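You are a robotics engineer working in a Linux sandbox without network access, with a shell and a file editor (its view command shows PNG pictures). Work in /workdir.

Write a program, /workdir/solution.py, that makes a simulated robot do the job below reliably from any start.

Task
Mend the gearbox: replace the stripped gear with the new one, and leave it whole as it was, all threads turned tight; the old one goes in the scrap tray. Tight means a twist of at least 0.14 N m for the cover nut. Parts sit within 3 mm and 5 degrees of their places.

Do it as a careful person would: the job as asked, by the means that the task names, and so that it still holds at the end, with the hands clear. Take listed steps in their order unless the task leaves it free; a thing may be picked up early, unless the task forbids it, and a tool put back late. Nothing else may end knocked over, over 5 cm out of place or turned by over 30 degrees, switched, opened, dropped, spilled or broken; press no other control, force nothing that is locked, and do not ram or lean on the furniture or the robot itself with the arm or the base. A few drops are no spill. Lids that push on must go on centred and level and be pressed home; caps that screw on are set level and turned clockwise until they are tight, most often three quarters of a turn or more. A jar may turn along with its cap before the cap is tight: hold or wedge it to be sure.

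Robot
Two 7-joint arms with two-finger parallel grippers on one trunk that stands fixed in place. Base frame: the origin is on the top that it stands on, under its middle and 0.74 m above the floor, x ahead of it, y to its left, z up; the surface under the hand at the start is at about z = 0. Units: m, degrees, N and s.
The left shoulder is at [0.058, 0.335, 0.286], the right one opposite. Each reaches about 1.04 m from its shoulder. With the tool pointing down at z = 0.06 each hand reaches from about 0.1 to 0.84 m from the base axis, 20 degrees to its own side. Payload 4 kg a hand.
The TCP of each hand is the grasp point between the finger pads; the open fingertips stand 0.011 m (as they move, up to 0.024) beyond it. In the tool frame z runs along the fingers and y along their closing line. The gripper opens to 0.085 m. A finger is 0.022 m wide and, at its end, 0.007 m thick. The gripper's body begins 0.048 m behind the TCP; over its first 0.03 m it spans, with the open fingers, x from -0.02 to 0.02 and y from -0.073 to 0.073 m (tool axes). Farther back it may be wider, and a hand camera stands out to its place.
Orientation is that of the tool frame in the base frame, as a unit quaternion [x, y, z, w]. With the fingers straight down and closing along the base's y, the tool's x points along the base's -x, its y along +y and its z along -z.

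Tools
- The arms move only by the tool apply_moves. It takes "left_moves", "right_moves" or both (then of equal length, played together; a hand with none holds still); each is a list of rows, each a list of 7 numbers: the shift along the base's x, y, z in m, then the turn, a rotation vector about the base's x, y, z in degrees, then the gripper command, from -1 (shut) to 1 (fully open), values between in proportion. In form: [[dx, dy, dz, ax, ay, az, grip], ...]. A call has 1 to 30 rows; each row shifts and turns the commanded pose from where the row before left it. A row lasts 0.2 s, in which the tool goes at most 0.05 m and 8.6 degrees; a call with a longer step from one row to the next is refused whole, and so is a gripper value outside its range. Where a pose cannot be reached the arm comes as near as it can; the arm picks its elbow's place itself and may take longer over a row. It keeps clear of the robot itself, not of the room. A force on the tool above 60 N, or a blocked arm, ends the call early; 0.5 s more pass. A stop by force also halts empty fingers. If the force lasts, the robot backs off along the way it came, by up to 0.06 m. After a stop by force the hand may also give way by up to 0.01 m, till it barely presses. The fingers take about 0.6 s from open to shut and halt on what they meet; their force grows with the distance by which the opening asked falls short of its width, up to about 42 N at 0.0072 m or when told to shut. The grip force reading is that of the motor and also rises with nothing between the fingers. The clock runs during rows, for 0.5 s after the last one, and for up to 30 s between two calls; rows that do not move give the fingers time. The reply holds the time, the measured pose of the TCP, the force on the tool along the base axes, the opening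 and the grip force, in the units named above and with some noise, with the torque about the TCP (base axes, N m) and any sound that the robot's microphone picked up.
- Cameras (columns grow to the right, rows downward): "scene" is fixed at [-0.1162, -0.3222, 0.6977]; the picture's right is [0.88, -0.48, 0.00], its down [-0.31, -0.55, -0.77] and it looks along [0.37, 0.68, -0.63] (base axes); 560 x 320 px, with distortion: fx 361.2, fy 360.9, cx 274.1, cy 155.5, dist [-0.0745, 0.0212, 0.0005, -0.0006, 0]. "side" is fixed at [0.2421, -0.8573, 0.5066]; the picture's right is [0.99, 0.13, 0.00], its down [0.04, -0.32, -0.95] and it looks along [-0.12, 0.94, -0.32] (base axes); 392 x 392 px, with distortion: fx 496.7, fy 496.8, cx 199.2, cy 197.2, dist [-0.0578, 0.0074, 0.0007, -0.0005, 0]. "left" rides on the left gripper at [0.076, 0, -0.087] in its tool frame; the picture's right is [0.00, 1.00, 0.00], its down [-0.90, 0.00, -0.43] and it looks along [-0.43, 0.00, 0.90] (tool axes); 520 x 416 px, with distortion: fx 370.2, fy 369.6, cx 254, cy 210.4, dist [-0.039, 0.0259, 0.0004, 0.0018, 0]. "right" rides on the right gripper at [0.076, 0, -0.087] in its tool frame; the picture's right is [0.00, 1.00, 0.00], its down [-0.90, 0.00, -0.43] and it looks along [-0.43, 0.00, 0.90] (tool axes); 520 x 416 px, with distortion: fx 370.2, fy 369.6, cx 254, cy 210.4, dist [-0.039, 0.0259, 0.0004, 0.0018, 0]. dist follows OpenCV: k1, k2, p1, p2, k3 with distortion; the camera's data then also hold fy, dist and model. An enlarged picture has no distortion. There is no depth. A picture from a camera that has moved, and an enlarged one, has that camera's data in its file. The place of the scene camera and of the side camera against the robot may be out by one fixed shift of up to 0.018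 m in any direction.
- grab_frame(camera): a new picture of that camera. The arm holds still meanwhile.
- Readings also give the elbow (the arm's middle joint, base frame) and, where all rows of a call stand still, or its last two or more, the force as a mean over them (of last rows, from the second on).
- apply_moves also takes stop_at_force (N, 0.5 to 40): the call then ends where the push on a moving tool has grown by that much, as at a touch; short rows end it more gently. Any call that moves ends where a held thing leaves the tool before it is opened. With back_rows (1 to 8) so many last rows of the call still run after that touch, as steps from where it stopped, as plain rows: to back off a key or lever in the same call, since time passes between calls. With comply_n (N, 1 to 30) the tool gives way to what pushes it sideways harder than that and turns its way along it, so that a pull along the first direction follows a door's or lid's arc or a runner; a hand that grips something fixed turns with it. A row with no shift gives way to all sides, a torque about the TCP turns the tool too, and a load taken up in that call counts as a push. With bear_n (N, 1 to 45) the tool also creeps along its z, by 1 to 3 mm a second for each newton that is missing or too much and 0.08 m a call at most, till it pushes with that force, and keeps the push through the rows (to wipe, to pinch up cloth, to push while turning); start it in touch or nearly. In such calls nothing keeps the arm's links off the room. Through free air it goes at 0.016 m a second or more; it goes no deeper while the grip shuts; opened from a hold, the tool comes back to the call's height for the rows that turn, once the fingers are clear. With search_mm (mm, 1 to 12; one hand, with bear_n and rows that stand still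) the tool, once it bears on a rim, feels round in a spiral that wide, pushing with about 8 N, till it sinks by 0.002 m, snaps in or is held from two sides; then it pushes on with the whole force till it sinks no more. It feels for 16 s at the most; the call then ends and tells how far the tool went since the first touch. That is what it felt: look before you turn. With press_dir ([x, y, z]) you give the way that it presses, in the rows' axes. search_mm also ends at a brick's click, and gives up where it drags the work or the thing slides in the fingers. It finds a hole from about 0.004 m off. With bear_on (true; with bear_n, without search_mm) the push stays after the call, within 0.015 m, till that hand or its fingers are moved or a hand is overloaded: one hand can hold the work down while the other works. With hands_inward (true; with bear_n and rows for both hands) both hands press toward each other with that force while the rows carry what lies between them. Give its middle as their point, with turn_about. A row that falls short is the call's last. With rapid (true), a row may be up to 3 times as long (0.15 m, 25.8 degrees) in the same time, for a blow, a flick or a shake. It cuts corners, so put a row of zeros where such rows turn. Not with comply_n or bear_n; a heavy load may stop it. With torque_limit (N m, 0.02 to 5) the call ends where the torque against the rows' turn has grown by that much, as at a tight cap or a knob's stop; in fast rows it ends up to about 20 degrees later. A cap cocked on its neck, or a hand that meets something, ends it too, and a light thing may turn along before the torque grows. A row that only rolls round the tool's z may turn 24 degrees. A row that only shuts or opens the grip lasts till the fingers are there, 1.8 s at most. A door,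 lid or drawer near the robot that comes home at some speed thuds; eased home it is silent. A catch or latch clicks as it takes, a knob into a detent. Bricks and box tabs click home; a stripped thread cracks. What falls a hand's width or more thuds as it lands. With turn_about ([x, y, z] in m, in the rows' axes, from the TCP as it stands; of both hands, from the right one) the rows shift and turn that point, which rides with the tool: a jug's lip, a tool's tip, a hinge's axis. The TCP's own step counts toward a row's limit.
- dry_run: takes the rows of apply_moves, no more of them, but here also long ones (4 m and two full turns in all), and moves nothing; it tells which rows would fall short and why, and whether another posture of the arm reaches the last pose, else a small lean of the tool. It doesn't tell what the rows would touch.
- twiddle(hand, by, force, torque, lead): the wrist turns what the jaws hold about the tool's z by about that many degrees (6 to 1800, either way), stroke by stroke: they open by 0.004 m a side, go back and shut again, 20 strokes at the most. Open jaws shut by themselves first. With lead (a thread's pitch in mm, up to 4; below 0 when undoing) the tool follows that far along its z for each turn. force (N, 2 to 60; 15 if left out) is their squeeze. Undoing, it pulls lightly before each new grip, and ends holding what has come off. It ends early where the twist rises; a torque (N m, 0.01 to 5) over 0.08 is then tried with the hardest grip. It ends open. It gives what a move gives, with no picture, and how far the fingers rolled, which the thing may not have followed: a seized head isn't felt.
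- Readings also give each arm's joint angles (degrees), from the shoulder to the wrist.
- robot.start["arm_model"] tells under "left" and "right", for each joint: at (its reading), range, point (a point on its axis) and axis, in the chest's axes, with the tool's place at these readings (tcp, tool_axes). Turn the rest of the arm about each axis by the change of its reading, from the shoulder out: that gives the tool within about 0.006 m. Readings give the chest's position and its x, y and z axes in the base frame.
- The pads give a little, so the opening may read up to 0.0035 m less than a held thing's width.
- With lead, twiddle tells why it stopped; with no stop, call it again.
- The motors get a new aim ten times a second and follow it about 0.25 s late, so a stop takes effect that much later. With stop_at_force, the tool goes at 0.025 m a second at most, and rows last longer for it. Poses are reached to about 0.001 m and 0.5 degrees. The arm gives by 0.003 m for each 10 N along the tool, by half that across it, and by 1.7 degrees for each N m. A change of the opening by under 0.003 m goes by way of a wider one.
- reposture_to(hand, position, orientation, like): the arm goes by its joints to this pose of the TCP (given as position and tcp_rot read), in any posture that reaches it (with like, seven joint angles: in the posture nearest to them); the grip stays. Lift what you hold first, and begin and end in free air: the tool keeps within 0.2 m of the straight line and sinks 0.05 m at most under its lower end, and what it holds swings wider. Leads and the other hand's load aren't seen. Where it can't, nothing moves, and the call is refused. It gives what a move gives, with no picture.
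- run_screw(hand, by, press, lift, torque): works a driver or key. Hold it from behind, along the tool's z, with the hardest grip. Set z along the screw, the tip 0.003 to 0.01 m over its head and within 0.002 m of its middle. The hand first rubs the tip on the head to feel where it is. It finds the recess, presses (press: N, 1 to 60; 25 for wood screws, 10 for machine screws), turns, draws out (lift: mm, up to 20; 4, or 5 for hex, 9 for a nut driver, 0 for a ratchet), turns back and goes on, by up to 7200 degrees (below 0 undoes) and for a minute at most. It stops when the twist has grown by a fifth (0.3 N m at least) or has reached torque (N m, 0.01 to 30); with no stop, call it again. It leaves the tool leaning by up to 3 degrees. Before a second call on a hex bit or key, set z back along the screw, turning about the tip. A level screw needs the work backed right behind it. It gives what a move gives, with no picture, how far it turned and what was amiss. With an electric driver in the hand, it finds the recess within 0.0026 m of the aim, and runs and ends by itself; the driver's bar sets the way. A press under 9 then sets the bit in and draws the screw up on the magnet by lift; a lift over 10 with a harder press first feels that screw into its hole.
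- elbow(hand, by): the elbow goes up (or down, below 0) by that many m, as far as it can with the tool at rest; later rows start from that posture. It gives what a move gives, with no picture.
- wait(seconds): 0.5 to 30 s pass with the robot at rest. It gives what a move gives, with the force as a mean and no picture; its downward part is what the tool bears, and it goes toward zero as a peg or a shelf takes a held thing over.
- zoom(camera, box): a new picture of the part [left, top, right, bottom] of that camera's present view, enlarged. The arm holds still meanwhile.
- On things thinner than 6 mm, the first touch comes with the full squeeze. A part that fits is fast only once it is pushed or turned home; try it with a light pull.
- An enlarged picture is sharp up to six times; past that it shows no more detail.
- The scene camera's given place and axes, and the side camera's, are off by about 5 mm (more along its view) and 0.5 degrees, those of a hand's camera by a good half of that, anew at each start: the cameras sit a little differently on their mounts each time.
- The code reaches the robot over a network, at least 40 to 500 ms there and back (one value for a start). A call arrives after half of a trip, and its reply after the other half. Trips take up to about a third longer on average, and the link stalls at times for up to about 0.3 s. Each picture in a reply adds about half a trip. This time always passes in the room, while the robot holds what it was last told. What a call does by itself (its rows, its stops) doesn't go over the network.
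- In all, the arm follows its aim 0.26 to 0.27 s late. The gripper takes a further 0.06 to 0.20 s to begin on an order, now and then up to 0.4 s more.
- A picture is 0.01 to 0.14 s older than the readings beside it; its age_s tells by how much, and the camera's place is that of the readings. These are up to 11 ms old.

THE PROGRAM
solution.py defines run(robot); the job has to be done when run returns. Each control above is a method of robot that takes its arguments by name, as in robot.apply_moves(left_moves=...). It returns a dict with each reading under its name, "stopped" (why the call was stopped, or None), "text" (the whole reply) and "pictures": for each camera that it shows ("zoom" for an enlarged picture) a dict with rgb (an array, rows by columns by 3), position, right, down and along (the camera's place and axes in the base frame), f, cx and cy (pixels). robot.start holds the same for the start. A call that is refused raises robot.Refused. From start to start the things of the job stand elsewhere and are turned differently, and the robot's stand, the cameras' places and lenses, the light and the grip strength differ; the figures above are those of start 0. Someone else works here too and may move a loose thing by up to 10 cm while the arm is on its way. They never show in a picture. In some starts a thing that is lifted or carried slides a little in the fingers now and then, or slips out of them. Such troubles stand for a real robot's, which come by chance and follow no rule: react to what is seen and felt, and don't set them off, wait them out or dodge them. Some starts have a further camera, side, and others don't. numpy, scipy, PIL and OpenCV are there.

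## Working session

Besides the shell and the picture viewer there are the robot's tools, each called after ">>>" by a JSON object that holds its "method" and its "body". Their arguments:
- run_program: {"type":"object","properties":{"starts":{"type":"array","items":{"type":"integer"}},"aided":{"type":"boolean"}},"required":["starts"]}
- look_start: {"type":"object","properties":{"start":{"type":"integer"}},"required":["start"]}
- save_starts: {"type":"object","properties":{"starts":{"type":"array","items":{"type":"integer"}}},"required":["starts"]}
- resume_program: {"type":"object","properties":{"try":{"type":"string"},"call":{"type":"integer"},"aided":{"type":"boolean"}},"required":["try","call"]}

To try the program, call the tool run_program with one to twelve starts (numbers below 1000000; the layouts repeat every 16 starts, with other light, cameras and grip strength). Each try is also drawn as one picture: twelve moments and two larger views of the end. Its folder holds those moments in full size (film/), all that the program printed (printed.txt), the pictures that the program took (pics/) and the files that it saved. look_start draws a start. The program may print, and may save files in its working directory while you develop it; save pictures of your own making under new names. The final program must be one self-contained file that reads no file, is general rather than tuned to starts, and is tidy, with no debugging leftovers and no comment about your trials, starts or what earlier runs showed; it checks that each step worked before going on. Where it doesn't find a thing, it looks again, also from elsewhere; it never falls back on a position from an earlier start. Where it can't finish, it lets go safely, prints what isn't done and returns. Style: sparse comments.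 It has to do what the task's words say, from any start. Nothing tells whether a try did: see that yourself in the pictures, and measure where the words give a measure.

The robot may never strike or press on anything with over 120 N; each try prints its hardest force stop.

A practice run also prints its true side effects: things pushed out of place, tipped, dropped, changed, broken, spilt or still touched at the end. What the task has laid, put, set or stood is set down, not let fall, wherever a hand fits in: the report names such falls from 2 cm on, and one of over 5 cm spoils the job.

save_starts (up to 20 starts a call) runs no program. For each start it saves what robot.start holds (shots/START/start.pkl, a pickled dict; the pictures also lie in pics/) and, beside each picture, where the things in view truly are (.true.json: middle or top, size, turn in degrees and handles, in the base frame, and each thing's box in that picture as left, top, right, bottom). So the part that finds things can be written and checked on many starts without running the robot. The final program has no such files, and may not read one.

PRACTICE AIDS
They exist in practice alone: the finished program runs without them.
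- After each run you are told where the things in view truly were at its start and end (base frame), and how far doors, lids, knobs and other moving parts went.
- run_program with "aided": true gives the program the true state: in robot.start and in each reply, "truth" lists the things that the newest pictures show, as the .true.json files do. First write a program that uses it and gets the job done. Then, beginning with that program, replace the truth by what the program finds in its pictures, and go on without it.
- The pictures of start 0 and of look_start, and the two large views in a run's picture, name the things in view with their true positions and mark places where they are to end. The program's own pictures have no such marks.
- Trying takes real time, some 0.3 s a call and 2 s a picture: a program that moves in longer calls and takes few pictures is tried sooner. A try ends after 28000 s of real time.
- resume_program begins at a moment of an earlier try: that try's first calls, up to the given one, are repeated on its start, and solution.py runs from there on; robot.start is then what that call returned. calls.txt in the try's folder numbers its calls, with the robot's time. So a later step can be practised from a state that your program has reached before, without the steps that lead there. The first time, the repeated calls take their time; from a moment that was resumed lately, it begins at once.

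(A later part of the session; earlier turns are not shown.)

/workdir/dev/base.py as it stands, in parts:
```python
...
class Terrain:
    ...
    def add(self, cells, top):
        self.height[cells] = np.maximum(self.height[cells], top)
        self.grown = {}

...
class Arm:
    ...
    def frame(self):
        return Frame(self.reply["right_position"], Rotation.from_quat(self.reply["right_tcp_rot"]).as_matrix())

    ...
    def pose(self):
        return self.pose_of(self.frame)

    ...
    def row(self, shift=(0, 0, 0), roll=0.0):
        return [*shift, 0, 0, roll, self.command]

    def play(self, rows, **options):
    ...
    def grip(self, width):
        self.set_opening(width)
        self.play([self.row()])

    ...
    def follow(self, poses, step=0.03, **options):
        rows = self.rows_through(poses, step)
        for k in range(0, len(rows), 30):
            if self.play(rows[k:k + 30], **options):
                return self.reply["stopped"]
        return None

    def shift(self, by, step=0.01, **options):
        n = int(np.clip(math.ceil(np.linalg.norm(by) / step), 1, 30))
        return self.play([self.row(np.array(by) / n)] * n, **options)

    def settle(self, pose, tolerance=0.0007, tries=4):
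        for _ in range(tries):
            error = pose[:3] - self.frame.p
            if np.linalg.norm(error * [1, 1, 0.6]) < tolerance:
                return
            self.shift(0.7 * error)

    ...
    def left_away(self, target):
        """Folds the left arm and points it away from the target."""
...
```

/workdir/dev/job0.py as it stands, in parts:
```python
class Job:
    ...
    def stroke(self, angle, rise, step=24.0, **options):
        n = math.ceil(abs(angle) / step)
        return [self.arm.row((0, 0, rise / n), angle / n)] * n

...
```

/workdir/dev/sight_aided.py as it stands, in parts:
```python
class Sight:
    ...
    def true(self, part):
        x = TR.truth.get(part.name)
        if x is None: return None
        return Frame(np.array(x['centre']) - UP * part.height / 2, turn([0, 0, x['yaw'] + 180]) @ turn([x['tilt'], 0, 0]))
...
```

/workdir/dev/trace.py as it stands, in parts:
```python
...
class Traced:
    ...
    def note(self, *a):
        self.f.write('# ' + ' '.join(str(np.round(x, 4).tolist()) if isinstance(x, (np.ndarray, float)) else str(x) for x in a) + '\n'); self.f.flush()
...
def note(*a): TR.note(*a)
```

```bash
cd /workdir && for s in 1 2; do echo == $s; grep -e '^#' -e ' g[12][0-9] ' runs/025_start$s/log.txt | grep -v 'app1 ' | sed 's/forme\[.*t0//' | cut -c1-170; done
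```

```text
== 1
# static
11 app20 t28.1 [162.7 225.7 92.0] y-180.0 l0.1 F[1.2, -3.3, -1.3] M[-0.23, -0.04, 0.11] w20.2 g22  nut[160, 228, 69] y-98 t0 
# static
16 app20 t38.8 [162.3 226.0 90.0] y-179.8 l0.2 F[1.5, -5.2, 1.1] M[-0.25, -0.05, 0.09] w20.4 g22  nut[160, 228, 69] y-99 t0 
# undo
23 app10 t49.5 [162.0 224.8 90.1] y-138.4 l-0.1 F[-2.0, 1.4, 0.7] M[-0.18, -0.05, -0.06] w21.3 g22  nut[160, 227, 69] y-98 t0 
29 app10 t59.3 [162.1 224.7 90.6] y-138.3 l0.0 F[0.4, -0.1, 0.6] M[-0.21, -0.15, -0.05] w21.2 g22  nut[160, 227, 69] y-97 t0 
34 app10 t67.4 [162.2 225.3 90.1] y-138.2 l-0.1 F[-0.3, -3.1, 0.0] M[-0.21, -0.13, -0.06] w20.7 g22  nut[160, 227, 69] y-96 t0 
# slow
39 app25 t78.8 [160.4 224.0 90.5] y-187.2 l0.2 F[1.8, -3.5, 1.3] M[-0.17, -0.07, 0.1] w21.1 g22  nut[160, 228, 69] y-98 t0 
# slow
45 app25 t91.8 [159.4 224.3 90.2] y-187.4 l0.1 F[3.4, -3.4, -0.8] M[-0.22, -0.02, 0.12] w21.0 g22  nut[160, 227, 69] y-99 t0 
# undo
51 app10 t102.1 [162.5 225.2 91.2] y-138.0 l-0.4 F[-0.4, -2.8, -1.3] M[-0.23, -0.12, -0.01] w21.0 g22  nut[160, 227, 69] y-99 t0 
55 app10 t109.6 [162.9 225.5 90.6] y-138.2 l-0.3 F[-1.6, -2.4, 2.0] M[-0.2, -0.06, -0.02] w21.2 g22  nut[160, 227, 69] y-98 t0 
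60 app10 t117.5 [161.9 224.5 90.7] y-138.1 l0.0 F[0.3, 0.3, 0.0] M[-0.15, -0.17, 0.07] w20.6 g21  nut[160, 227, 69] y-97 t0 
65 app10 t125.6 [162.5 225.0 91.2] y-138.1 l-0.1 F[-1.5, 2.7, 0.4] M[-0.1, -0.12, -0.05] w21.0 g22  nut[160, 227, 69] y-96 t0 
# mid
70 app10 t133.6 [161.2 224.2 90.7] y-180.0 l0.3 F[2.7, -2.2, -0.3] M[-0.27, -0.11, 0.1] w20.8 g22  nut[160, 227, 69] y-97 t0 
# mid
76 app10 t143.1 [160.4 223.9 89.9] y-179.9 l0.2 F[1.7, 2.1, 1.8] M[-0.15, -0.07, 0.06] w21.3 g22  nut[160, 227, 69] y-98 t0 
# undo
81 app10 t151.8 [162.2 224.9 90.9] y-138.2 l-0.1 F[-1.0, -2.5, 0.7] M[-0.21, -0.11, -0.08] w20.8 g23  nut[160, 227, 69] y-97 t0 
87 app10 t160.8 [162.3 225.0 91.4] y-138.2 l-0.3 F[0.3, -0.1, 0.9] M[-0.17, -0.09, -0.04] w20.6 g22  nut[160, 227, 69] y-95 t0 
# fast
92 app4 t167.7 [161.9 223.5 91.5] y-174.0 l0.2 F[1.0, 2.1, 0.8] M[-0.12, -0.06, 0.11] w21.2 g21  nut[160, 227, 69] y-96 t0 
# fast
97 app4 t174.8 [162.8 223.5 91.0] y-174.1 l0.5 F[2.5, -1.4, 1.2] M[-0.12, -0.11, 0.11] w21.3 g22  nut[160, 227, 69] y-97 t0 
# undo
103 app10 t184.3 [162.2 224.8 90.9] y-138.0 l-0.2 F[-0.2, -2.3, -1.2] M[-0.18, -0.08, -0.04] w21.2 g22  nut[160, 227, 69] y-96 t0 
# rock
108 app24 t195.9 [159.6 227.7 91.3] y-221.9 l0.0 F[-2.3, -1.9, 0.7] M[-0.06, 0.12, 0.11] w19.8 g21  nut[160, 228, 69] y-97 t0 
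# rock
115 app24 t210.1 [160.0 227.6 90.9] y-221.8 l-0.1 F[-3.3, -3.5, 0.8] M[-0.05, 0.04, 0.08] w19.9 g22  nut[160, 228, 69] y-99 t0 
# undo
120 app10 t219.2 [162.5 225.1 90.9] y-138.3 l-0.1 F[0.6, -0.2, 1.5] M[-0.16, -0.1, -0.04] w20.8 g22  nut[160, 227, 69] y-98 t0 
126 app10 t228.1 [162.3 225.0 90.9] y-138.2 l-0.1 F[2.7, -1.1, -0.9] M[-0.2, -0.19, -0.07] w20.8 g22  nut[160, 227, 69] y-97 t0 
132 app10 t237.3 [161.7 224.7 90.6] y-138.4 l-0.1 F[-0.4, -0.7, 1.2] M[-0.19, -0.15, -0.02] w21.4 g22  nut[160, 227, 69] y-97 t0 
139 app10 t247.3 [161.8 224.7 90.5] y-138.1 l-0.0 F[1.0, -0.6, 0.2] M[-0.21, -0.07, -0.1] w20.9 g22  nut[160, 227, 69] y-96 t0 
== 2
# rock
10 app24 t27.4 [158.6 229.1 92.1] y-220.4 l-0.1 F[-0.4, 0.0, -0.1] M[-0.03, 0.01, -0.04] w20.0 g21  nut[160, 228, 69] y-97 t0 stops so far: 1 | stopped in row 24 (right h
# rock
18 app24 t42.1 [158.9 228.8 91.0] y-221.5 l-0.1 F[-2.1, -2.7, 0.5] M[-0.04, 0.1, 0.11] w20.2 g21  nut[160, 228, 69] y-99 t0 stops so far: 1
# undo
23 app10 t51.2 [162.2 225.3 90.4] y-138.1 l0.3 F[-0.6, -0.3, 1.9] M[-0.21, -0.1, -0.08] w21.2 g21  nut[160, 228, 69] y-98 t0 stops so far: 1
27 app10 t58.1 [163.2 226.1 90.6] y-137.8 l0.2 F[-1.9, -0.7, 3.4] M[-0.21, -0.05, -0.05] w20.8 g21  nut[160, 228, 69] y-97 t0 stops so far: 1
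32 app10 t65.6 [162.0 225.1 90.9] y-138.0 l0.3 F[0.2, 1.5, 0.5] M[-0.12, -0.1, -0.1] w20.9 g20  nut[160, 228, 69] y-96 t0 stops so far: 1
# fast
38 app4 t73.2 [162.1 223.6 90.5] y-174.0 l0.4 F[0.3, -1.9, 3.9] M[-0.16, -0.01, 0.09] w21.2 g21  stops so far: 1
# fast
43 app4 t80.7 [162.6 223.8 91.2] y-173.6 l0.3 F[0.0, -1.3, 3.2] M[-0.2, -0.03, 0.14] w21.2 g21  nut[160, 228, 69] y-97 t0 stops so far: 1
# undo
48 app10 t88.9 [162.1 225.1 91.7] y-138.0 l0.1 F[-1.8, -2.9, -1.5] M[-0.23, -0.07, -0.06] w20.6 g20  nut[160, 228, 69] y-96 t0 stops so far: 1
# mid
53 app10 t96.9 [160.9 224.3 90.3] y-179.9 l0.2 F[2.1, 0.5, -0.5] M[-0.14, -0.04, 0.05] w21.0 g21  nut[160, 228, 69] y-98 t0 stops so far: 1
# mid
59 app10 t106.0 [160.7 224.5 91.1] y-179.8 l0.1 F[4.1, -3.4, 0.8] M[-0.21, -0.07, 0.09] w20.9 g21  stops so far: 1
# undo
64 app10 t114.2 [162.1 225.2 91.2] y-138.2 l-0.1 F[0.9, 2.0, 0.4] M[-0.13, -0.12, 0.01] w21.0 g21  stops so far: 1
71 app10 t123.9 [162.0 224.9 91.2] y-138.2 l-0.1 F[0.3, -0.8, 2.7] M[-0.24, -0.13, -0.06] w20.8 g21  nut[160, 228, 69] y-97 t0 stops so far: 1
78 app10 t133.4 [161.8 224.6 91.3] y-138.0 l-0.0 F[-0.9, 2.4, 0.3] M[-0.11, -0.08, -0.08] w20.6 g21  nut[160, 228, 69] y-96 t0 stops so far: 1
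# slow
84 app25 t145.4 [160.7 224.2 90.6] y-187.2 l0.4 F[1.2, -2.5, 0.4] M[-0.25, -0.04, 0.13] w21.1 g21  nut[160, 228, 69] y-99 t0 stops so far: 1
# slow
90 app25 t157.8 [162.6 224.1 91.0] y-187.1 l0.2 F[1.3, -6.5, 4.1] M[-0.33, -0.01, 0.05] w20.8 g20  nut[160, 228, 69] y-100 t0 stops so far: 1
# undo
95 app10 t166.7 [162.4 225.2 90.7] y-138.0 l0.1 F[0.2, -0.4, 0.3] M[-0.17, -0.09, -0.02] w20.9 g21  nut[160, 228, 69] y-99 t0 stops so far: 1
101 app10 t175.4 [162.1 225.3 91.2] y-138.0 l0.3 F[1.1, 0.0, 2.9] M[-0.16, -0.08, -0.09] w20.8 g21  stops so far: 1
109 app10 t186.1 [162.4 225.0 91.0] y-138.1 l0.0 F[-0.8, 3.0, 2.3] M[-0.08, -0.07, -0.04] w20.4 g20  stops so far: 1
114 app10 t193.8 [162.6 225.7 91.5] y-137.9 l-0.2 F[-3.1, -0.4, 0.6] M[-0.17, -0.11, -0.04] w20.9 g20  nut[160, 228, 69] y-96 t0 stops so far: 1
# static
119 app20 t203.5 [161.6 226.0 90.5] y-179.8 l0.0 F[0.6, -1.2, 0.7] M[-0.22, -0.08, 0.17] w20.5 g21  nut[160, 228, 69] y-98 t0 stops so far: 1
# static
125 app20 t214.6 [162.0 226.2 90.2] y-179.9 l0.1 F[-1.3, -1.9, 0.7] M[-0.06, -0.03, 0.08] w20.4 g21  nut[160, 228, 69] y-99 t0 stops so far: 1
# undo
131 app10 t223.9 [161.3 224.2 91.3] y-138.1 l0.2 F[0.0, 0.0, -0.2] M[-0.12, -0.11, -0.05] w20.9 g21  stops so far: 1
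137 app10 t232.6 [162.6 225.5 90.5] y-138.2 l-0.1 F[-0.7, -0.4, -0.4] M[-0.17, -0.12, -0.03] w20.6 g21  stops so far: 1
143 app10 t241.3 [161.9 224.9 90.8] y-137.9 l0.2 F[1.9, 2.0, 0.5] M[-0.12, -0.16, -0.08] w21.0 g21  nut[160, 228, 69] y-97 t0 stops so far: 1
149 app10 t250.2 [162.1 225.1 90.5] y-138.0 l0.1 F[-0.9, 3.0, 0.0] M[-0.12, -0.16, 0.0] w20.9 g21  nut[160, 228, 69] y-96 t0 stops so far: 1
```

```bash
cd /workdir && cat > dev/e19.py <<'EOF'
def run(robot):
    j=Job(robot); a=j.arm; a.left_away(np.array([0.16,0.23])); a.grip(0.028)
    a.follow([[0.25,0.05,0.33,0,0],[0.19,0.12,0.2,0,0],[0.19,0.12,0.2,-150,0],[0.16,0.228,0.12,-110,0]])
    P=np.array([0.16,0.228,0.0885,-110,0])
    def regrip(P=P):
        a.grip(0.028); a.follow([P]); a.settle(P); a.grip(0)
    regrip(); strong=a.reply['right_grasp_force']>35
    if strong:
        for k in range(12):
            note('slip'); a.play(j.stroke(-60,0,2.0)); regrip()
    else:
        a.grip(0.028); a.shift([0,0,0.02])
        Q=np.array([0.16,0.228,0.076+0.0243+0.002,-150,0])
        for w in (0.014,0.016,0.014):
            note('press',w); a.grip(w); a.follow([Q]); a.settle(Q)
            a.shift([0,0,-0.004],0.002,stop_at_force=4)
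            for k in range(6):
                F=a.force; d=np.r_[F[:2]/1300*0.8,(F[2]-50)/3300*0.8]; d[2]=max(d[2],-0.005)
                a.shift(d,0.002)
            for k in range(5):
                F=a.force; d=np.r_[F[:2]/1300*0.6+0.5*(Q[:2]-a.frame.p[:2]),(F[2]-50)/3300*0.6]
                a.play([a.row(d/6,-2)]*6)
            a.follow([Q+[0,0,0.005,0,0]],0.004)
    a.grip(0.028); a.shift([0,0,0.03])
EOF
cat dev/base.py dev/sight_aided.py dev/job0.py dev/e19.py dev/trace.py > solution.py
```

```text
(no output)
```

>>> {"method": "run_program", "body": {"starts": [0,2], "aided": true}}

```text
start 0: the program ran to its end; ended at 176 s after 82 calls; force stops 0; side effects: none; picture: runs/026_start0/film.png
truly, at the start (base frame, m): new gear middle [0.262, 0.419, 0.024], turned -95.0 degrees; clutch spindle middle [0.16, 0.173, 0.057], turned -90.0 degrees; gear cover middle [0.16, 0.19, 0.058], turned -90.0 degrees; cover nut middle [0.16, 0.228, 0.069], turned -90.0 degrees; stripped gear middle [0.16, 0.197, 0.046], turned -90.0 degrees; scrap tray top [0.177, 0.039, 0.004], turned -106.0 degrees; gearbox leaflet middle [0.391, 0.153, 0.133], turned -89.0 degrees; scrap tray middle [0.177, 0.039, 0.013], turned -106.0 degrees; former cheek middle [0.213, -0.192, 0.02], turned -88.0 degrees; former cheek middle [0.125, -0.192, 0.02], turned -90.0 degrees; cheek rest middle [0.125, -0.192, 0.009], turned -90.0 degrees; gear block middle [0.17, 0.335, 0.009], turned -90.0 degrees; coil former leaflet middle [0.384, -0.36, 0.133], turned -90.0 degrees
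truly, at the end (base frame, m): new gear middle [0.262, 0.419, 0.024], turned -95.0 degrees; clutch spindle middle [0.16, 0.173, 0.057], turned -90.0 degrees; gear cover middle [0.16, 0.19, 0.058], turned -90.0 degrees; cover nut middle [0.16, 0.228, 0.069], turned -124.0 degrees; stripped gear middle [0.16, 0.197, 0.046], turned -90.0 degrees; scrap tray top [0.177, 0.039, 0.004], turned -106.0 degrees; gear block middle [0.17, 0.335, 0.009], turned -90.0 degrees; scrap tray middle [0.177, 0.039, 0.013], turned -106.0 degrees; gearbox leaflet middle [0.391, 0.153, 0.133], turned -89.0 degrees; former cheek middle [0.125, -0.192, 0.02], turned -90.0 degrees; former cheek middle [0.213, -0.192, 0.02], turned -88.0 degrees; cheek rest middle [0.125, -0.192, 0.009], turned -90.0 degrees
sim 176 s, real 264 s, 82 calls

start 2: the program ran to its end; ended at 114 s after 70 calls; force stops 0; side effects: none; picture: runs/026_start2/film.png
truly, at the start (base frame, m): new gear middle [0.241, 0.186, 0.024], turned 70.0 degrees; clutch spindle middle [0.16, 0.173, 0.057], turned -90.0 degrees; gear cover middle [0.16, 0.19, 0.058], turned -90.0 degrees; cover nut middle [0.16, 0.228, 0.069], turned -90.0 degrees; stripped gear middle [0.16, 0.197, 0.046], turned -90.0 degrees; scrap tray top [0.044, 0.172, 0.004], turned -12.0 degrees; gearbox leaflet middle [0.391, 0.178, 0.133], turned -90.0 degrees; former cheek middle [0.213, -0.192, 0.02], turned -88.0 degrees; gear block middle [0.17, 0.335, 0.009], turned -90.0 degrees; former cheek middle [0.125, -0.192, 0.02], turned -90.0 degrees; scrap tray middle [0.044, 0.172, 0.013], turned -12.0 degrees; cheek rest middle [0.125, -0.192, 0.009], turned -90.0 degrees
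truly, at the end (base frame, m): new gear middle [0.241, 0.186, 0.024], turned 70.0 degrees; clutch spindle middle [0.16, 0.173, 0.057], turned -90.0 degrees; gear cover middle [0.16, 0.19, 0.058], turned -90.0 degrees; cover nut middle [0.16, 0.228, 0.069], turned -106.0 degrees; stripped gear middle [0.16, 0.197, 0.046], turned -90.0 degrees; scrap tray top [0.044, 0.172, 0.004], turned -12.0 degrees; gear block middle [0.17, 0.335, 0.009], turned -90.0 degrees; scrap tray middle [0.044, 0.172, 0.013], turned -12.0 degrees; gearbox leaflet middle [0.391, 0.178, 0.133], turned -90.0 degrees; former cheek middle [0.125, -0.192, 0.02], turned -90.0 degrees; former cheek middle [0.213, -0.192, 0.02], turned -88.0 degrees; cheek rest middle [0.125, -0.192, 0.009], turned -90.0 degrees; former cheek middle [0.037, -0.192, 0.02], turned -92.0 degrees
sim 114 s, real 187 s, 70 calls
```

```bash
cd /workdir && grep 'app30' runs/026_start0/log.txt | cut -c1-190; sed -n '/# press/,$p' runs/026_start2/log.txt | sed 's/forme\[.*t0//' | cut -c1-190; python3 - <<'EOF'
import json,glob
seen=set()
for f in glob.glob('/workdir/shots/0/**/*.true.json',recursive=True):
    t=json.load(open(f)); 
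    if isinstance(t,dict): print({k:v for k,v in t.items() if k!='things'}); t=t['things']
    for x in t:
        k=(x['name'],tuple(x))
        if k not in seen and 'centre' not in x: seen.add(k); print(x)
EOF
```

```text
12 app30 t27.6 [160.8 227.8 88.6] y-169.8 l0.1 F[0.6, -0.3, 3.1] M[-0.01, 0.0, 0.16] w20.0 g42  nut[160, 228, 69] y-111 t0 
17 app30 t39.5 [161.0 227.8 88.4] y-169.8 l0.2 F[1.5, -1.4, 0.2] M[0.04, -0.01, 0.18] w20.0 g42  nut[160, 228, 69] y-112 t0 
24 app30 t53.1 [160.4 227.8 88.3] y-170.0 l0.1 F[1.7, -3.5, 3.2] M[0.0, 0.07, 0.13] w19.7 g41  nut[160, 228, 69] y-114 t0 
29 app30 t65.3 [159.2 227.4 88.4] y-169.8 l0.1 F[-0.1, 0.0, 0.7] M[0.0, -0.03, 0.17] w20.2 g42  nut[160, 228, 69] y-115 t0 
36 app30 t78.7 [159.9 227.6 88.5] y-169.8 l-0.0 F[-0.2, -1.9, 1.9] M[-0.06, -0.05, 0.19] w20.0 g41  nut[160, 228, 69] y-117 t0 
42 app30 t92.0 [160.4 227.9 86.7] y-170.0 l-0.1 F[-0.1, 0.2, -0.7] M[-0.11, -0.06, 0.14] w20.2 g42  nut[160, 228, 69] y-118 t0 
48 app30 t105.4 [160.2 227.6 89.1] y-169.9 l-0.0 F[2.4, -1.4, 0.2] M[0.1, 0.06, 0.15] w20.0 g42  nut[160, 228, 69] y-119 t0 
53 app30 t117.6 [160.1 227.6 88.8] y-169.9 l-0.1 F[1.7, -0.7, -0.2] M[0.03, 0.04, 0.14] w20.1 g42  nut[160, 228, 69] y-120 t0 
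58 app30 t129.8 [161.1 227.9 89.0] y-169.6 l0.1 F[1.2, -2.0, 0.2] M[0.04, -0.03, 0.2] w20.1 g42  nut[160, 228, 69] y-121 t0 
65 app30 t143.0 [160.1 227.7 89.3] y-169.7 l0.1 F[0.9, -1.3, -0.1] M[0.13, -0.04, 0.11] w20.0 g42  nut[160, 228, 69] y-122 t0 
70 app30 t154.9 [159.3 227.6 88.4] y-169.6 l0.2 F[0.5, -0.6, 0.7] M[0.0, -0.02, 0.11] w19.8 g42  nut[160, 228, 69] y-123 t0 
75 app30 t166.9 [159.8 227.5 88.5] y-169.6 l-0.2 F[0.0, -0.8, 0.0] M[0.15, 0.04, 0.14] w20.1 g42  nut[160, 228, 69] y-124 t0 
# press 0.014
14 app1 t27.1 [158.8 228.4 108.2] y-110.0 l-0.1 F[0.8, 1.0, -0.1] M[-0.04, 0.02, 0.03] w14.0 g0  
15 app6 t29.1 [159.2 228.7 101.4] y-150.3 l0.1 F[0.7, -0.3, 0.2] M[0.0, 0.01, 0.02] w14.0 g0  
16 app1 t30.1 [160.8 228.3 102.6] y-150.1 l0.0 F[-0.6, -0.1, -0.2] M[-0.01, -0.01, 0.0] w14.0 g0  
17 app1 t31.1 [160.0 227.4 102.6] y-150.1 l0.0 F[-0.7, 0.3, 0.7] M[0.01, 0.02, 0.03] w14.0 g0  
18 app2 t32.3 [160.5 227.8 100.2] y-150.1 l0.0 F[0.3, 0.1, 2.1] M[-0.03, -0.01, 0.01] w14.0 g0 stop=4 
19 app3 t33.7 [160.5 228.0 100.1] y-150.1 l0.1 F[-1.1, -3.8, 12.0] M[-0.1, 0.02, -0.03] w14.8 g1  
20 app3 t35.0 [160.4 227.7 100.0] y-150.2 l0.5 F[0.6, -1.9, 18.2] M[-0.06, -0.02, 0.02] w13.9 g0  
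21 app3 t36.4 [160.4 227.8 99.9] y-150.2 l0.4 F[-2.0, -4.4, 26.7] M[-0.22, -0.03, -0.02] w15.0 g1  
22 app3 t37.8 [160.8 226.9 99.6] y-150.1 l0.6 F[-1.8, -4.5, 35.1] M[-0.16, 0.02, 0.04] w15.3 g3  
23 app3 t39.2 [161.2 226.3 99.6] y-150.1 l1.0 F[1.2, -1.8, 37.5] M[-0.01, 0.0, -0.03] w16.5 g4  
24 app2 t40.3 [161.3 226.1 99.5] y-150.1 l1.0 F[-0.5, -1.9, 42.5] M[0.01, 0.12, 0.0] w16.9 g5  
25 app6 t42.3 [161.2 225.9 99.5] y-161.5 l0.6 F[-0.4, -3.6, 46.5] M[-0.04, 0.06, 0.25] w17.3 g5  nut[160, 228, 69] y-101 t0 
26 app6 t44.3 [160.4 225.3 99.3] y-173.7 l0.4 F[-0.1, -1.0, 43.7] M[0.04, 0.06, 0.22] w17.3 g5  nut[160, 228, 69] y-104 t0 
27 app6 t46.3 [160.0 225.1 99.3] y-185.5 l-0.2 F[-2.1, -5.2, 49.4] M[-0.02, 0.02, 0.3] w17.9 g7  
28 app6 t48.3 [159.4 225.8 99.2] y-197.6 l-0.4 F[1.2, -1.6, 46.8] M[0.16, -0.11, 0.19] w17.9 g5  nut[160, 228, 69] y-105 t0 
29 app6 t50.3 [159.2 229.1 98.8] y-209.7 l-0.7 F[1.0, 3.4, 43.3] M[0.19, -0.28, 0.13] w19.9 g8  
30 app8 t52.6 [164.2 229.8 99.8] y-150.6 l0.5 F[6.2, 6.5, 27.2] M[0.24, 0.13, -0.1] w15.6 g1  nut[160, 228, 69] y-104 t0 
# press 0.016
31 app1 t54.8 [164.3 229.7 99.9] y-150.5 l0.3 F[-1.2, -0.4, 1.6] M[-0.02, 0.02, 0.0] w17.3 g2  
32 app1 t55.7 [164.1 229.9 99.4] y-150.3 l0.6 F[6.2, 5.8, 34.4] M[0.11, 0.04, -0.06] w17.8 g3  
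33 app1 t56.7 [164.1 229.6 99.4] y-150.5 l0.8 F[8.9, 9.0, 29.9] M[0.29, 0.03, -0.02] w17.8 g3  
34 app1 t57.7 [161.3 228.0 99.1] y-150.5 l0.9 F[9.8, 10.9, 25.9] M[0.29, -0.08, -0.07] w18.9 g6  
35 app1 t58.8 [159.4 227.3 97.8] y-150.5 l0.8 F[7.4, 10.3, 20.8] M[0.23, -0.16, 0.0] w20.0 g7  
36 app1 t59.7 [157.3 225.9 98.0] y-150.2 l0.5 F[4.5, 8.4, 18.1] M[0.28, -0.1, -0.07] w20.0 g8  
37 app2 t61.0 [157.1 225.9 98.0] y-150.3 l0.4 F[-0.1, 1.3, 0.6] M[0.0, 0.01, 0.0] w20.0 g7 stop=4 stopped in row 2 (right hand): the force on the tool changed by as much as was asked; the co
38 app3 t62.4 [157.1 226.0 98.0] y-150.3 l0.3 F[-2.8, -4.5, 9.5] M[-0.04, 0.05, -0.02] w20.0 g7  
39 app3 t63.7 [157.0 225.9 97.9] y-150.3 l0.8 F[0.0, -3.1, 14.3] M[-0.01, -0.02, 0.01] w20.0 g7  
40 app3 t65.1 [157.0 225.8 97.8] y-150.3 l1.1 F[0.8, -3.4, 24.6] M[-0.09, -0.09, 0.0] w20.0 g7  
41 app3 t66.5 [157.0 225.6 97.7] y-150.3 l1.2 F[-1.8, -3.6, 31.0] M[-0.13, -0.14, -0.06] w20.0 g7  
42 app3 t67.9 [156.9 225.5 97.6] y-150.3 l1.6 F[-0.6, -1.3, 38.6] M[-0.05, -0.15, -0.04] w20.4 g8  
43 app2 t69.1 [155.5 224.9 86.2] y-150.1 l0.6 F[0.2, 2.1, 23.6] M[-0.28, 0.03, 0.06] w19.6 g8  
44 app6 t70.4 [156.0 225.7 86.5] y-152.9 l0.7 F[0.4, 1.2, 0.7] M[-0.07, 0.0, 0.02] w20.1 g8  stopped in row 4 (right hand): the held thing left the tool; the commanded pose is now the measur
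45 app6 t72.4 [157.9 227.0 86.2] y-164.6 l0.3 F[-3.2, -6.9, 17.3] M[-0.41, 0.15, 0.03] w20.1 g8  
46 app6 t74.7 [160.0 227.4 86.6] y-176.4 l1.0 F[0.1, 0.1, -0.5] M[-0.11, 0.05, 0.02] w20.1 g8  stopped in row 6 (right hand): the held thing left the tool; the commanded pose is now the meas
47 app6 t76.7 [161.9 227.3 86.3] y-188.4 l0.9 F[1.3, -5.6, 14.2] M[-0.31, 0.17, 0.15] w20.1 g8  
48 app6 t78.7 [163.4 226.3 86.1] y-200.0 l0.9 F[2.0, -6.4, 25.5] M[-0.44, 0.23, 0.22] w20.1 g8  
49 app7 t80.8 [156.5 225.6 87.3] y-150.6 l-0.1 F[0.9, 3.1, -8.0] M[0.04, 0.01, -0.01] w20.1 g8  
# press 0.014
50 app1 t82.3 [156.3 225.5 87.4] y-150.3 l0.3 F[2.5, 0.3, -10.5] M[-0.01, 0.02, 0.01] w20.1 g12  
51 app1 t83.3 [159.4 235.2 115.9] y-149.7 l0.8 F[-0.4, 1.1, 7.0] M[-0.15, -0.01, 0.01] w13.8 g0   
52 app2 t84.3 [158.5 230.8 108.3] y-149.8 l0.3 F[0.1, 0.6, -0.2] M[-0.01, -0.01, 0.02] w13.8 g0   stopped in row 1 (right hand): the held thing left the tool; the commanded pose is now the m
53 app1 t85.2 [158.8 229.9 103.2] y-149.8 l0.1 F[0.6, -0.1, 0.5] M[0.0, 0.01, 0.0] w13.8 g0  
54 app1 t86.2 [159.2 228.1 102.5] y-149.8 l0.1 F[0.1, 0.5, 0.2] M[-0.03, 0.0, 0.04] w13.8 g0  
55 app1 t87.2 [160.7 228.5 102.8] y-149.8 l0.1 F[0.4, -0.3, -0.5] M[0.01, 0.01, 0.01] w13.8 g0  
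56 app2 t88.4 [161.6 228.4 100.1] y-149.8 l0.2 F[0.4, -0.2, 2.6] M[0.0, 0.0, 0.0] w13.8 g0 stop=4 
57 app3 t89.7 [161.6 228.4 100.0] y-149.8 l0.5 F[-0.2, -1.1, 9.1] M[-0.04, 0.0, 0.0] w13.8 g0  
58 app3 t91.1 [161.5 228.6 99.9] y-149.8 l0.5 F[-0.6, -2.4, 16.3] M[-0.19, 0.03, 0.0] w13.8 g2  
59 app3 t92.5 [161.4 228.6 99.8] y-149.8 l0.5 F[-0.8, -5.5, 25.8] M[-0.3, 0.01, 0.0] w14.6 g2  
60 app4 t94.0 [161.9 227.4 99.6] y-149.7 l0.8 F[-1.5, -1.8, 31.5] M[-0.04, 0.12, -0.06] w14.9 g3  
61 app3 t95.4 [161.7 227.6 99.6] y-149.7 l0.9 F[-0.3, -4.0, 39.9] M[-0.24, 0.0, 0.0] w15.2 g3  
62 app2 t96.6 [162.0 226.9 99.5] y-149.7 l1.2 F[-0.9, -2.6, 41.0] M[0.0, 0.09, -0.07] w15.8 g4  
63 app6 t98.6 [162.4 226.4 99.6] y-161.5 l1.2 F[1.8, -3.2, 44.3] M[-0.01, 0.07, 0.24] w16.6 g4  
64 app6 t100.5 [162.0 225.6 99.7] y-173.2 l0.9 F[3.3, -4.5, 45.4] M[-0.04, 0.08, 0.25] w16.7 g5  nut[160, 228, 69] y-105 t0 
65 app6 t102.5 [161.5 225.3 99.6] y-185.3 l0.2 F[0.7, -4.3, 49.9] M[-0.03, 0.11, 0.23] w17.9 g7  
66 app6 t105.0 [160.2 226.9 98.9] y-197.5 l0.0 F[0.8, 2.1, 46.5] M[0.33, -0.08, 0.09] w18.5 g6  nut[160, 228, 69] y-106 t0 
67 app6 t107.6 [160.4 230.4 98.3] y-209.6 l-0.4 F[0.1, 3.9, 45.4] M[0.16, -0.18, 0.2] w20.0 g9  
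68 app8 t109.9 [164.8 230.0 99.8] y-150.6 l0.5 F[7.3, 6.6, 27.0] M[0.2, 0.06, -0.17] w16.0 g2  
69 app1 t112.2 [164.3 230.0 100.1] y-150.5 l0.5 F[0.3, -0.4, 0.3] M[0.02, 0.01, -0.01] w28.4 g0  
70 app3 t113.5 [157.4 220.0 110.0] y-150.1 l-1.0 F[-0.2, 0.6, 0.1] M[0.01, 0.01, 0.02] w28.4 g0  
{'time_s': 0.0}
{'name': 'scrap tray', 'top': [0.177, 0.039, 0.004], 'size': [0.094, 0.079], 'yaw': -106.0}
{'time_s': 0.0}
{'time_s': 0.0}
{'time_s': 0.0}
```

```bash
cd /workdir && grep inc runs/017_start13/printed.txt | sed 's/.*\] y/y/; s/\[-*0\.[0-9 .-]*\] F/F/' | cut -c1-120 | head -24; cat > dev/e20.py <<'EOF'
def run(robot):
    j=Job(robot); a=j.arm; a.left_away(np.array([0.16,0.23])); a.grip(0.028)
    a.follow([[0.25,0.05,0.33,0,0],[0.19,0.12,0.2,0,0],[0.19,0.12,0.2,-150,0],[0.16,0.228,0.12,-150,0]])
    P=np.array([0.16,0.228,0.0885,-150,0]); out=[]
    a.follow([P]); a.settle(P); a.grip(0)
    def rd(tag):
        m=[a.reply['right_moment'][2]]
        for k in range(5): m.append(robot._r.dry_run(right_moves=[[0,0,0,0,0,0,-1]]).get('right_moment',[0,0,9])[2]) if k==0 and not out else None
        r=robot._r.grab_frame(camera='side') if not out else None
        if r: print([k for k in r], m)
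        out.append((tag,a.reply['time_s'],a.pose[3],TR.truth['nut']['yaw'],m[0]))
    for cyc in range(2):
        for k in range(30): a.play([a.row(roll=-0.5)]*2); rd('cw')
        for k in range(4): a.reply=robot.wait(seconds=0.5); rd('wait')
        for k in range(34): a.play([a.row(roll=0.5)]*2); rd('ccw')
    pickle.dump(out,open('out.pkl','wb'))
    a.grip(0.028); a.shift([0,0,0.03])
EOF
cat dev/base.py dev/sight_aided.py dev/job0.py dev/e20.py dev/trace.py > solution.py
```

```text
y163.9 F [0.2, -0.8, 0.7] M [0.01, -0.03, 0.12] w 0.02 [([0.16, 0.228, 0.069], -92.0, 0)] 
y161.9 F [0.3, 0.7, -0.6] M [0.04, 0.05, 0.08] w 0.02 [([0.16, 0.228, 0.069], -94.0, 0)] 
y159.9 F [0.4, 0.3, 0.3] M [0.0, 0.02, 0.02] w 0.02 [([0.16, 0.228, 0.069], -95.0, 0)] 
y157.9 F [1.2, -1.8, 0.5] M [0.02, 0.0, 0.08] w 0.02 [([0.16, 0.228, 0.069], -96.0, 0)] 
y156.1 F [-0.1, 0.1, 0.2] M [0.02, -0.02, 0.11] w 0.02 [([0.16, 0.228, 0.069], -97.0, 0)] 
y154.1 F [-1.1, -2.9, 1.0] M [0.04, 0.06, 0.1] w 0.02 [([0.16, 0.228, 0.069], -98.0, 0)] 
y152.1 F [-0.5, -3.1, 0.6] M [0.02, 0.06, 0.08] w 0.02 [([0.16, 0.228, 0.069], -98.0, 0)] 
y150.2 F [-0.6, -0.3, -1.0] M [-0.01, -0.01, 0.21] w 0.02 [([0.16, 0.228, 0.069], -99.0, 0)] 
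y148.0 F [-0.3, 0.6, -0.3] M [0.04, 0.01, 0.12] w 0.02 [([0.16, 0.228, 0.069], -100.0, 0)] 
y146.2 F [0.0, -2.8, 0.1] M [0.02, 0.03, 0.11] w 0.02 [([0.16, 0.228, 0.069], -100.0, 0)] 
y144.0 F [-0.8, -0.2, 0.1] M [0.11, -0.06, 0.2] w 0.02 [([0.16, 0.228, 0.069], -101.0, 0)] 
y142.0 F [-0.4, 0.9, -0.1] M [0.11, -0.15, 0.11] w 0.02 [([0.16, 0.228, 0.069], -101.0, 0)] 
y137.1 F [0.2, 1.3, 0.6] M [-0.04, -0.06, 0.15] w 0.02 [([0.16, 0.228, 0.069], -102.0, 0)] 
y131.9 F [1.7, -0.7, -0.2] M [0.02, -0.09, 0.08] w 0.02 [([0.16, 0.228, 0.069], -103.0, 0)] 
y127.2 F [1.1, 0.7, -0.3] M [0.06, -0.1, 0.17] w 0.02 [([0.16, 0.228, 0.069], -103.0, 0)] 
y122.1 F [-0.3, 0.2, 0.0] M [0.03, -0.02, 0.19] w 0.02 [([0.16, 0.228, 0.069], -103.0, 0)] 
y117.2 F [1.1, 3.2, -0.9] M [0.08, 0.01, 0.13] w 0.02 [([0.16, 0.228, 0.069], -103.0, 0)] 
y112.2 F [0.4, 0.4, 0.1] M [0.04, 0.03, 0.07] w 0.02 [([0.16, 0.228, 0.069], -104.0, 0)] 
y107.1 F [0.9, 0.7, -0.1] M [0.02, 0.04, 0.03] w 0.02 [([0.16, 0.228, 0.069], -104.0, 0)] 
y102.0 F [0.2, 0.1, -0.4] M [0.11, -0.07, 0.19] w 0.02 [([0.16, 0.228, 0.069], -104.0, 0)] 
y97.2 F [0.3, 0.4, 0.6] M [0.08, -0.05, 0.12] w 0.02 [([0.16, 0.228, 0.069], -104.0, 0)] 
y92.1 F [0.7, -0.3, 0.7] M [0.01, 0.12, 0.04] w 0.02 [([0.16, 0.228, 0.069], -105.0, 0)] 
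```

>>> {"method": "run_program", "body": {"starts": [0,5], "aided": true}}

```text
start 0: the program ran to its end; ended at 157 s after 148 calls; force stops 0; side effects: none; picture: runs/027_start0/film.png
truly, at the start (base frame, m): new gear middle [0.262, 0.419, 0.024], turned -95.0 degrees; clutch spindle middle [0.16, 0.173, 0.057], turned -90.0 degrees; gear cover middle [0.16, 0.19, 0.058], turned -90.0 degrees; cover nut middle [0.16, 0.228, 0.069], turned -90.0 degrees; stripped gear middle [0.16, 0.197, 0.046], turned -90.0 degrees; scrap tray top [0.177, 0.039, 0.004], turned -106.0 degrees; gearbox leaflet middle [0.391, 0.153, 0.133], turned -89.0 degrees; scrap tray middle [0.177, 0.039, 0.013], turned -106.0 degrees; former cheek middle [0.213, -0.192, 0.02], turned -88.0 degrees; former cheek middle [0.125, -0.192, 0.02], turned -90.0 degrees; cheek rest middle [0.125, -0.192, 0.009], turned -90.0 degrees; gear block middle [0.17, 0.335, 0.009], turned -90.0 degrees; coil former leaflet middle [0.384, -0.36, 0.133], turned -90.0 degrees
truly, at the end (base frame, m): new gear middle [0.262, 0.419, 0.024], turned -95.0 degrees; clutch spindle middle [0.16, 0.173, 0.057], turned -90.0 degrees; gear cover middle [0.16, 0.19, 0.058], turned -90.0 degrees; cover nut middle [0.16, 0.228, 0.069], turned -72.0 degrees; stripped gear middle [0.16, 0.197, 0.046], turned -90.0 degrees; scrap tray top [0.177, 0.039, 0.004], turned -106.0 degrees; gear block middle [0.17, 0.335, 0.009], turned -90.0 degrees; scrap tray middle [0.177, 0.039, 0.013], turned -106.0 degrees; gearbox leaflet middle [0.391, 0.153, 0.133], turned -89.0 degrees; former cheek middle [0.125, -0.192, 0.02], turned -90.0 degrees; former cheek middle [0.213, -0.192, 0.02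], turned -88.0 degrees; cheek rest middle [0.125, -0.192, 0.009], turned -90.0 degrees
['stopped', 'text', 'taken', 'truth', 'pictures'] [0.06, 9]
sim 157 s, real 273 s, 146 calls

start 5: the program ran to its end; ended at 162 s after 152 calls; force stops 1, the hardest at 60 N; side effects: none; picture: runs/027_start5/film.png
truly, at the start (base frame, m): new gear middle [0.229, 0.102, 0.024], turned -15.0 degrees; clutch spindle middle [0.16, 0.223, 0.057], turned -90.0 degrees; gear cover middle [0.16, 0.24, 0.058], turned -90.0 degrees; cover nut middle [0.16, 0.278, 0.069], turned -90.0 degrees; stripped gear middle [0.16, 0.247, 0.046], turned -90.0 degrees; scrap tray top [0.071, 0.169, 0.004], turned -8.0 degrees; gearbox leaflet middle [0.385, 0.264, 0.133], turned -88.0 degrees; former cheek middle [0.213, -0.142, 0.02], turned -88.0 degrees; coil former leaflet middle [0.384, -0.31, 0.133], turned -90.0 degrees; gear block middle [0.17, 0.385, 0.009], turned -90.0 degrees; former cheek middle [0.125, -0.142, 0.02], turned -90.0 degrees
truly, at the end (base frame, m): new gear middle [0.229, 0.102, 0.024], turned -15.0 degrees; clutch spindle middle [0.16, 0.223, 0.057], turned -84.0 degrees; gear cover middle [0.16, 0.24, 0.058], turned -90.0 degrees; cover nut middle [0.16, 0.278, 0.069], turned -90.0 degrees; stripped gear middle [0.16, 0.247, 0.046], turned -90.0 degrees; scrap tray top [0.071, 0.169, 0.004], turned -8.0 degrees; scrap tray middle [0.071, 0.169, 0.013], turned -8.0 degrees; gear block middle [0.17, 0.385, 0.009], turned -90.0 degrees; gearbox leaflet middle [0.385, 0.264, 0.133], turned -88.0 degrees; former cheek middle [0.125, -0.142, 0.02], turned -90.0 degrees; cheek rest middle [0.125, -0.142, 0.009], turned -90.0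 degrees; former cheek middle [0.037, -0.142, 0.02], turned -92.0 degrees
['stopped', 'text', 'taken', 'truth', 'pictures'] [0.03, 9]
sim 162 s, real 262 s, 150 calls
```

```bash
cd /workdir && python3 - <<'EOF'
import pickle,numpy as np
A=[]
for s in (0,5):
    o=pickle.load(open(f'runs/027_start{s}/out.pkl','rb')); A+=o
    print(' '.join('%s%d:%.2f'%(t[0][:2],t[3],t[4]) for t in o[:68]))
for tag in ('cw','ccw'):
    for lo in range(-116,-78,4):
        m=[t[4] for t in A if t[0]==tag and lo<=t[3]<lo+4]
        if m: print(tag,lo+1.5+90,len(m),'%.3f'%np.mean(m))
EOF
```

```text
cw-91:0.06 cw-92:0.09 cw-93:0.05 cw-94:0.07 cw-94:0.11 cw-96:0.03 cw-96:0.07 cw-97:0.08 cw-98:0.11 cw-99:0.09 cw-100:0.11 cw-101:0.11 cw-102:0.16 cw-102:0.14 cw-103:0.15 cw-104:0.13 cw-104:0.20 cw-104:0.24 cw-105:0.13 cw-106:0.16 cw-106:0.12 cw-107:0.13 cw-107:0.22 cw-108:0.18 cw-108:0.22 cw-108:0.21 cw-108:0.15 cw-109:0.23 cw-109:0.20 cw-109:0.18 wa-109:0.08 wa-109:0.05 wa-109:-0.02 wa-109:-0.04 cc-109:-0.09 cc-109:-0.18 cc-108:-0.23 cc-107:-0.01 cc-106:-0.15 cc-105:-0.13 cc-104:-0.07 cc-103:-0.15 cc-102:-0.04 cc-101:-0.18 cc-100:-0.08 cc-99:-0.04 cc-98:-0.13 cc-97:-0.09 cc-96:-0.05 cc-95:0.00 cc-94:-0.04 cc-93:0.00 cc-92:-0.06 cc-91:0.00 cc-90:-0.04 cc-89:-0.07 cc-88:-0.04 cc-87:0.06 cc-86:0.01 cc-85:-0.07 cc-84:-0.03 cc-83:-0.05 cc-82:-0.03 cc-81:-0.05 cc-80:-0.05 cc-79:0.00 cc-78:-0.01 cc-78:-0.03
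cw-90:0.03 cw-90:0.08 cw-90:0.04 cw-90:0.07 cw-90:0.04 cw-90:0.04 cw-90:0.01 cw-90:0.07 cw-90:0.04 cw-90:0.05 cw-90:0.07 cw-90:0.02 cw-90:0.02 cw-90:0.04 cw-90:0.03 cw-90:0.07 cw-90:0.07 cw-90:0.04 cw-90:0.07 cw-90:0.06 cw-90:0.06 cw-90:0.08 cw-90:0.07 cw-90:0.06 cw-90:0.07 cw-90:0.08 cw-90:0.09 cw-90:0.05 cw-90:0.07 cw-90:0.06 wa-90:0.09 wa-90:0.07 wa-90:0.05 wa-90:0.06 cc-90:0.05 cc-90:-0.01 cc-90:0.08 cc-90:0.06 cc-90:0.08 cc-90:0.05 cc-90:0.05 cc-90:0.01 cc-90:0.03 cc-90:0.02 cc-90:0.04 cc-90:0.04 cc-90:0.07 cc-90:0.02 cc-90:0.03 cc-90:0.02 cc-90:0.05 cc-90:0.06 cc-90:0.05 cc-90:0.04 cc-90:0.05 cc-90:0.00 cc-90:0.05 cc-90:-0.04 cc-90:0.03 cc-90:0.02 cc-90:0.03 cc-90:0.04 cc-90:0.03 cc-90:0.03 cc-90:0.03 cc-90:0.02 cc-90:-0.01 cc-90:0.05
cw -20.5 3 0.203
cw -16.5 10 0.161
cw -12.5 12 0.152
cw -8.5 8 0.105
cw -4.5 9 0.064
cw -0.5 67 0.053
cw 3.5 4 0.085
cw 7.5 4 0.045
cw 11.5 3 0.023
ccw -20.5 2 -0.135
ccw -16.5 5 -0.148
ccw -12.5 8 -0.111
ccw -8.5 8 -0.084
ccw -4.5 8 -0.033
ccw -0.5 76 0.024
ccw 3.5 8 -0.013
ccw 7.5 8 -0.035
ccw 11.5 8 -0.024
```

```bash
cd /workdir && cat > dev/e21.py <<'EOF'
def run(robot):
    j=Job(robot); a=j.arm; a.left_away(np.array([0.16,0.23])); a.grip(0.028)
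    a.follow([[0.25,0.05,0.33,0,0],[0.19,0.12,0.2,0,0],[0.19,0.12,0.2,-150,0],[0.16,0.228,0.12,-150,0]])
    A=TR.truth['new gear']['centre'][1]>0.3
    Q=np.array([0.16,0.228,0.076+0.0243+0.002,-150,0])
    for w in (0.012,0.012,0.012,0.012):
        note('press',w); a.grip(w); a.follow([Q]); a.settle(Q)
        a.play([a.row()]*14,bear_n=45,comply_n=1.5)
        for k in range(2):
            if A: a.play([a.row(roll=-1)]*14,bear_n=45,comply_n=1.5)
            else: a.play([a.row(roll=-1)]*14,bear_n=45)
        a.shift([0,0,0.025]); a.grip(0.028)
EOF
cat dev/base.py dev/sight_aided.py dev/job0.py dev/e21.py dev/trace.py > solution.py
```

```text
(no output)
```

>>> {"method": "run_program", "body": {"starts": [1,2], "aided": true}}

```text
start 1: the program ran to its end; ended at 101 s after 40 calls; force stops 0; side effects: none; picture: runs/028_start1/film.png
truly, at the start (base frame, m): new gear middle [0.239, 0.323, 0.024], turned 78.0 degrees; clutch spindle middle [0.16, 0.173, 0.057], turned -90.0 degrees; gear cover middle [0.16, 0.19, 0.058], turned -90.0 degrees; cover nut middle [0.16, 0.228, 0.069], turned -90.0 degrees; stripped gear middle [0.16, 0.197, 0.046], turned -90.0 degrees; scrap tray top [0.011, 0.18, 0.004], turned 171.0 degrees; gearbox leaflet middle [0.39, 0.182, 0.133], turned -89.0 degrees; gear block middle [0.17, 0.335, 0.009], turned -90.0 degrees; former cheek middle [0.213, -0.192, 0.02], turned -88.0 degrees
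truly, at the end (base frame, m): new gear middle [0.239, 0.323, 0.024], turned 78.0 degrees; clutch spindle middle [0.159, 0.173, 0.057], turned -91.0 degrees; gear cover middle [0.159, 0.19, 0.058], turned -92.0 degrees; cover nut middle [0.16, 0.228, 0.069], turned -105.0 degrees; stripped gear middle [0.16, 0.197, 0.046], turned -92.0 degrees; scrap tray top [0.011, 0.18, 0.004], turned 171.0 degrees; gear block middle [0.17, 0.335, 0.009], turned -90.0 degrees; scrap tray middle [0.011, 0.18, 0.013], turned 171.0 degrees; gearbox leaflet middle [0.39, 0.182, 0.133], turned -89.0 degrees; former cheek middle [0.213, -0.192, 0.02], turned -88.0 degrees; cheek rest middle [0.125, -0.192, 0.009], turned -90.0 degrees
sim 101 s, real 200 s, 40 calls

start 2: the program ran to its end; ended at 84 s after 35 calls; force stops 0; side effects: none; picture: runs/028_start2/film.png
truly, at the start (base frame, m): new gear middle [0.241, 0.186, 0.024], turned 70.0 degrees; clutch spindle middle [0.16, 0.173, 0.057], turned -90.0 degrees; gear cover middle [0.16, 0.19, 0.058], turned -90.0 degrees; cover nut middle [0.16, 0.228, 0.069], turned -90.0 degrees; stripped gear middle [0.16, 0.197, 0.046], turned -90.0 degrees; scrap tray top [0.044, 0.172, 0.004], turned -12.0 degrees; gearbox leaflet middle [0.391, 0.178, 0.133], turned -90.0 degrees; former cheek middle [0.213, -0.192, 0.02], turned -88.0 degrees; gear block middle [0.17, 0.335, 0.009], turned -90.0 degrees; former cheek middle [0.125, -0.192, 0.02], turned -90.0 degrees; scrap tray middle [0.044, 0.172, 0.013], turned -12.0 degrees; cheek rest middle [0.125, -0.192, 0.009], turned -90.0 degrees
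truly, at the end (base frame, m): new gear middle [0.241, 0.186, 0.024], turned 70.0 degrees; clutch spindle middle [0.16, 0.173, 0.057], turned -90.0 degrees; gear cover middle [0.16, 0.19, 0.058], turned -90.0 degrees; cover nut middle [0.16, 0.228, 0.069], turned -108.0 degrees; stripped gear middle [0.16, 0.197, 0.046], turned -90.0 degrees; scrap tray top [0.044, 0.172, 0.004], turned -12.0 degrees; gear block middle [0.17, 0.335, 0.009], turned -90.0 degrees; scrap tray middle [0.044, 0.172, 0.013], turned -12.0 degrees; gearbox leaflet middle [0.391, 0.178, 0.133], turned -90.0 degrees; former cheek middle [0.125, -0.192, 0.02], turned -90.0 degrees; former cheek middle [0.213, -0.192, 0.02], turned -88.0 degrees; cheek rest middle [0.125, -0.192, 0.009], turned -90.0 degrees; former cheek middle [0.037, -0.192, 0.02], turned -92.0 degrees
sim 84 s, real 144 s, 35 calls
```

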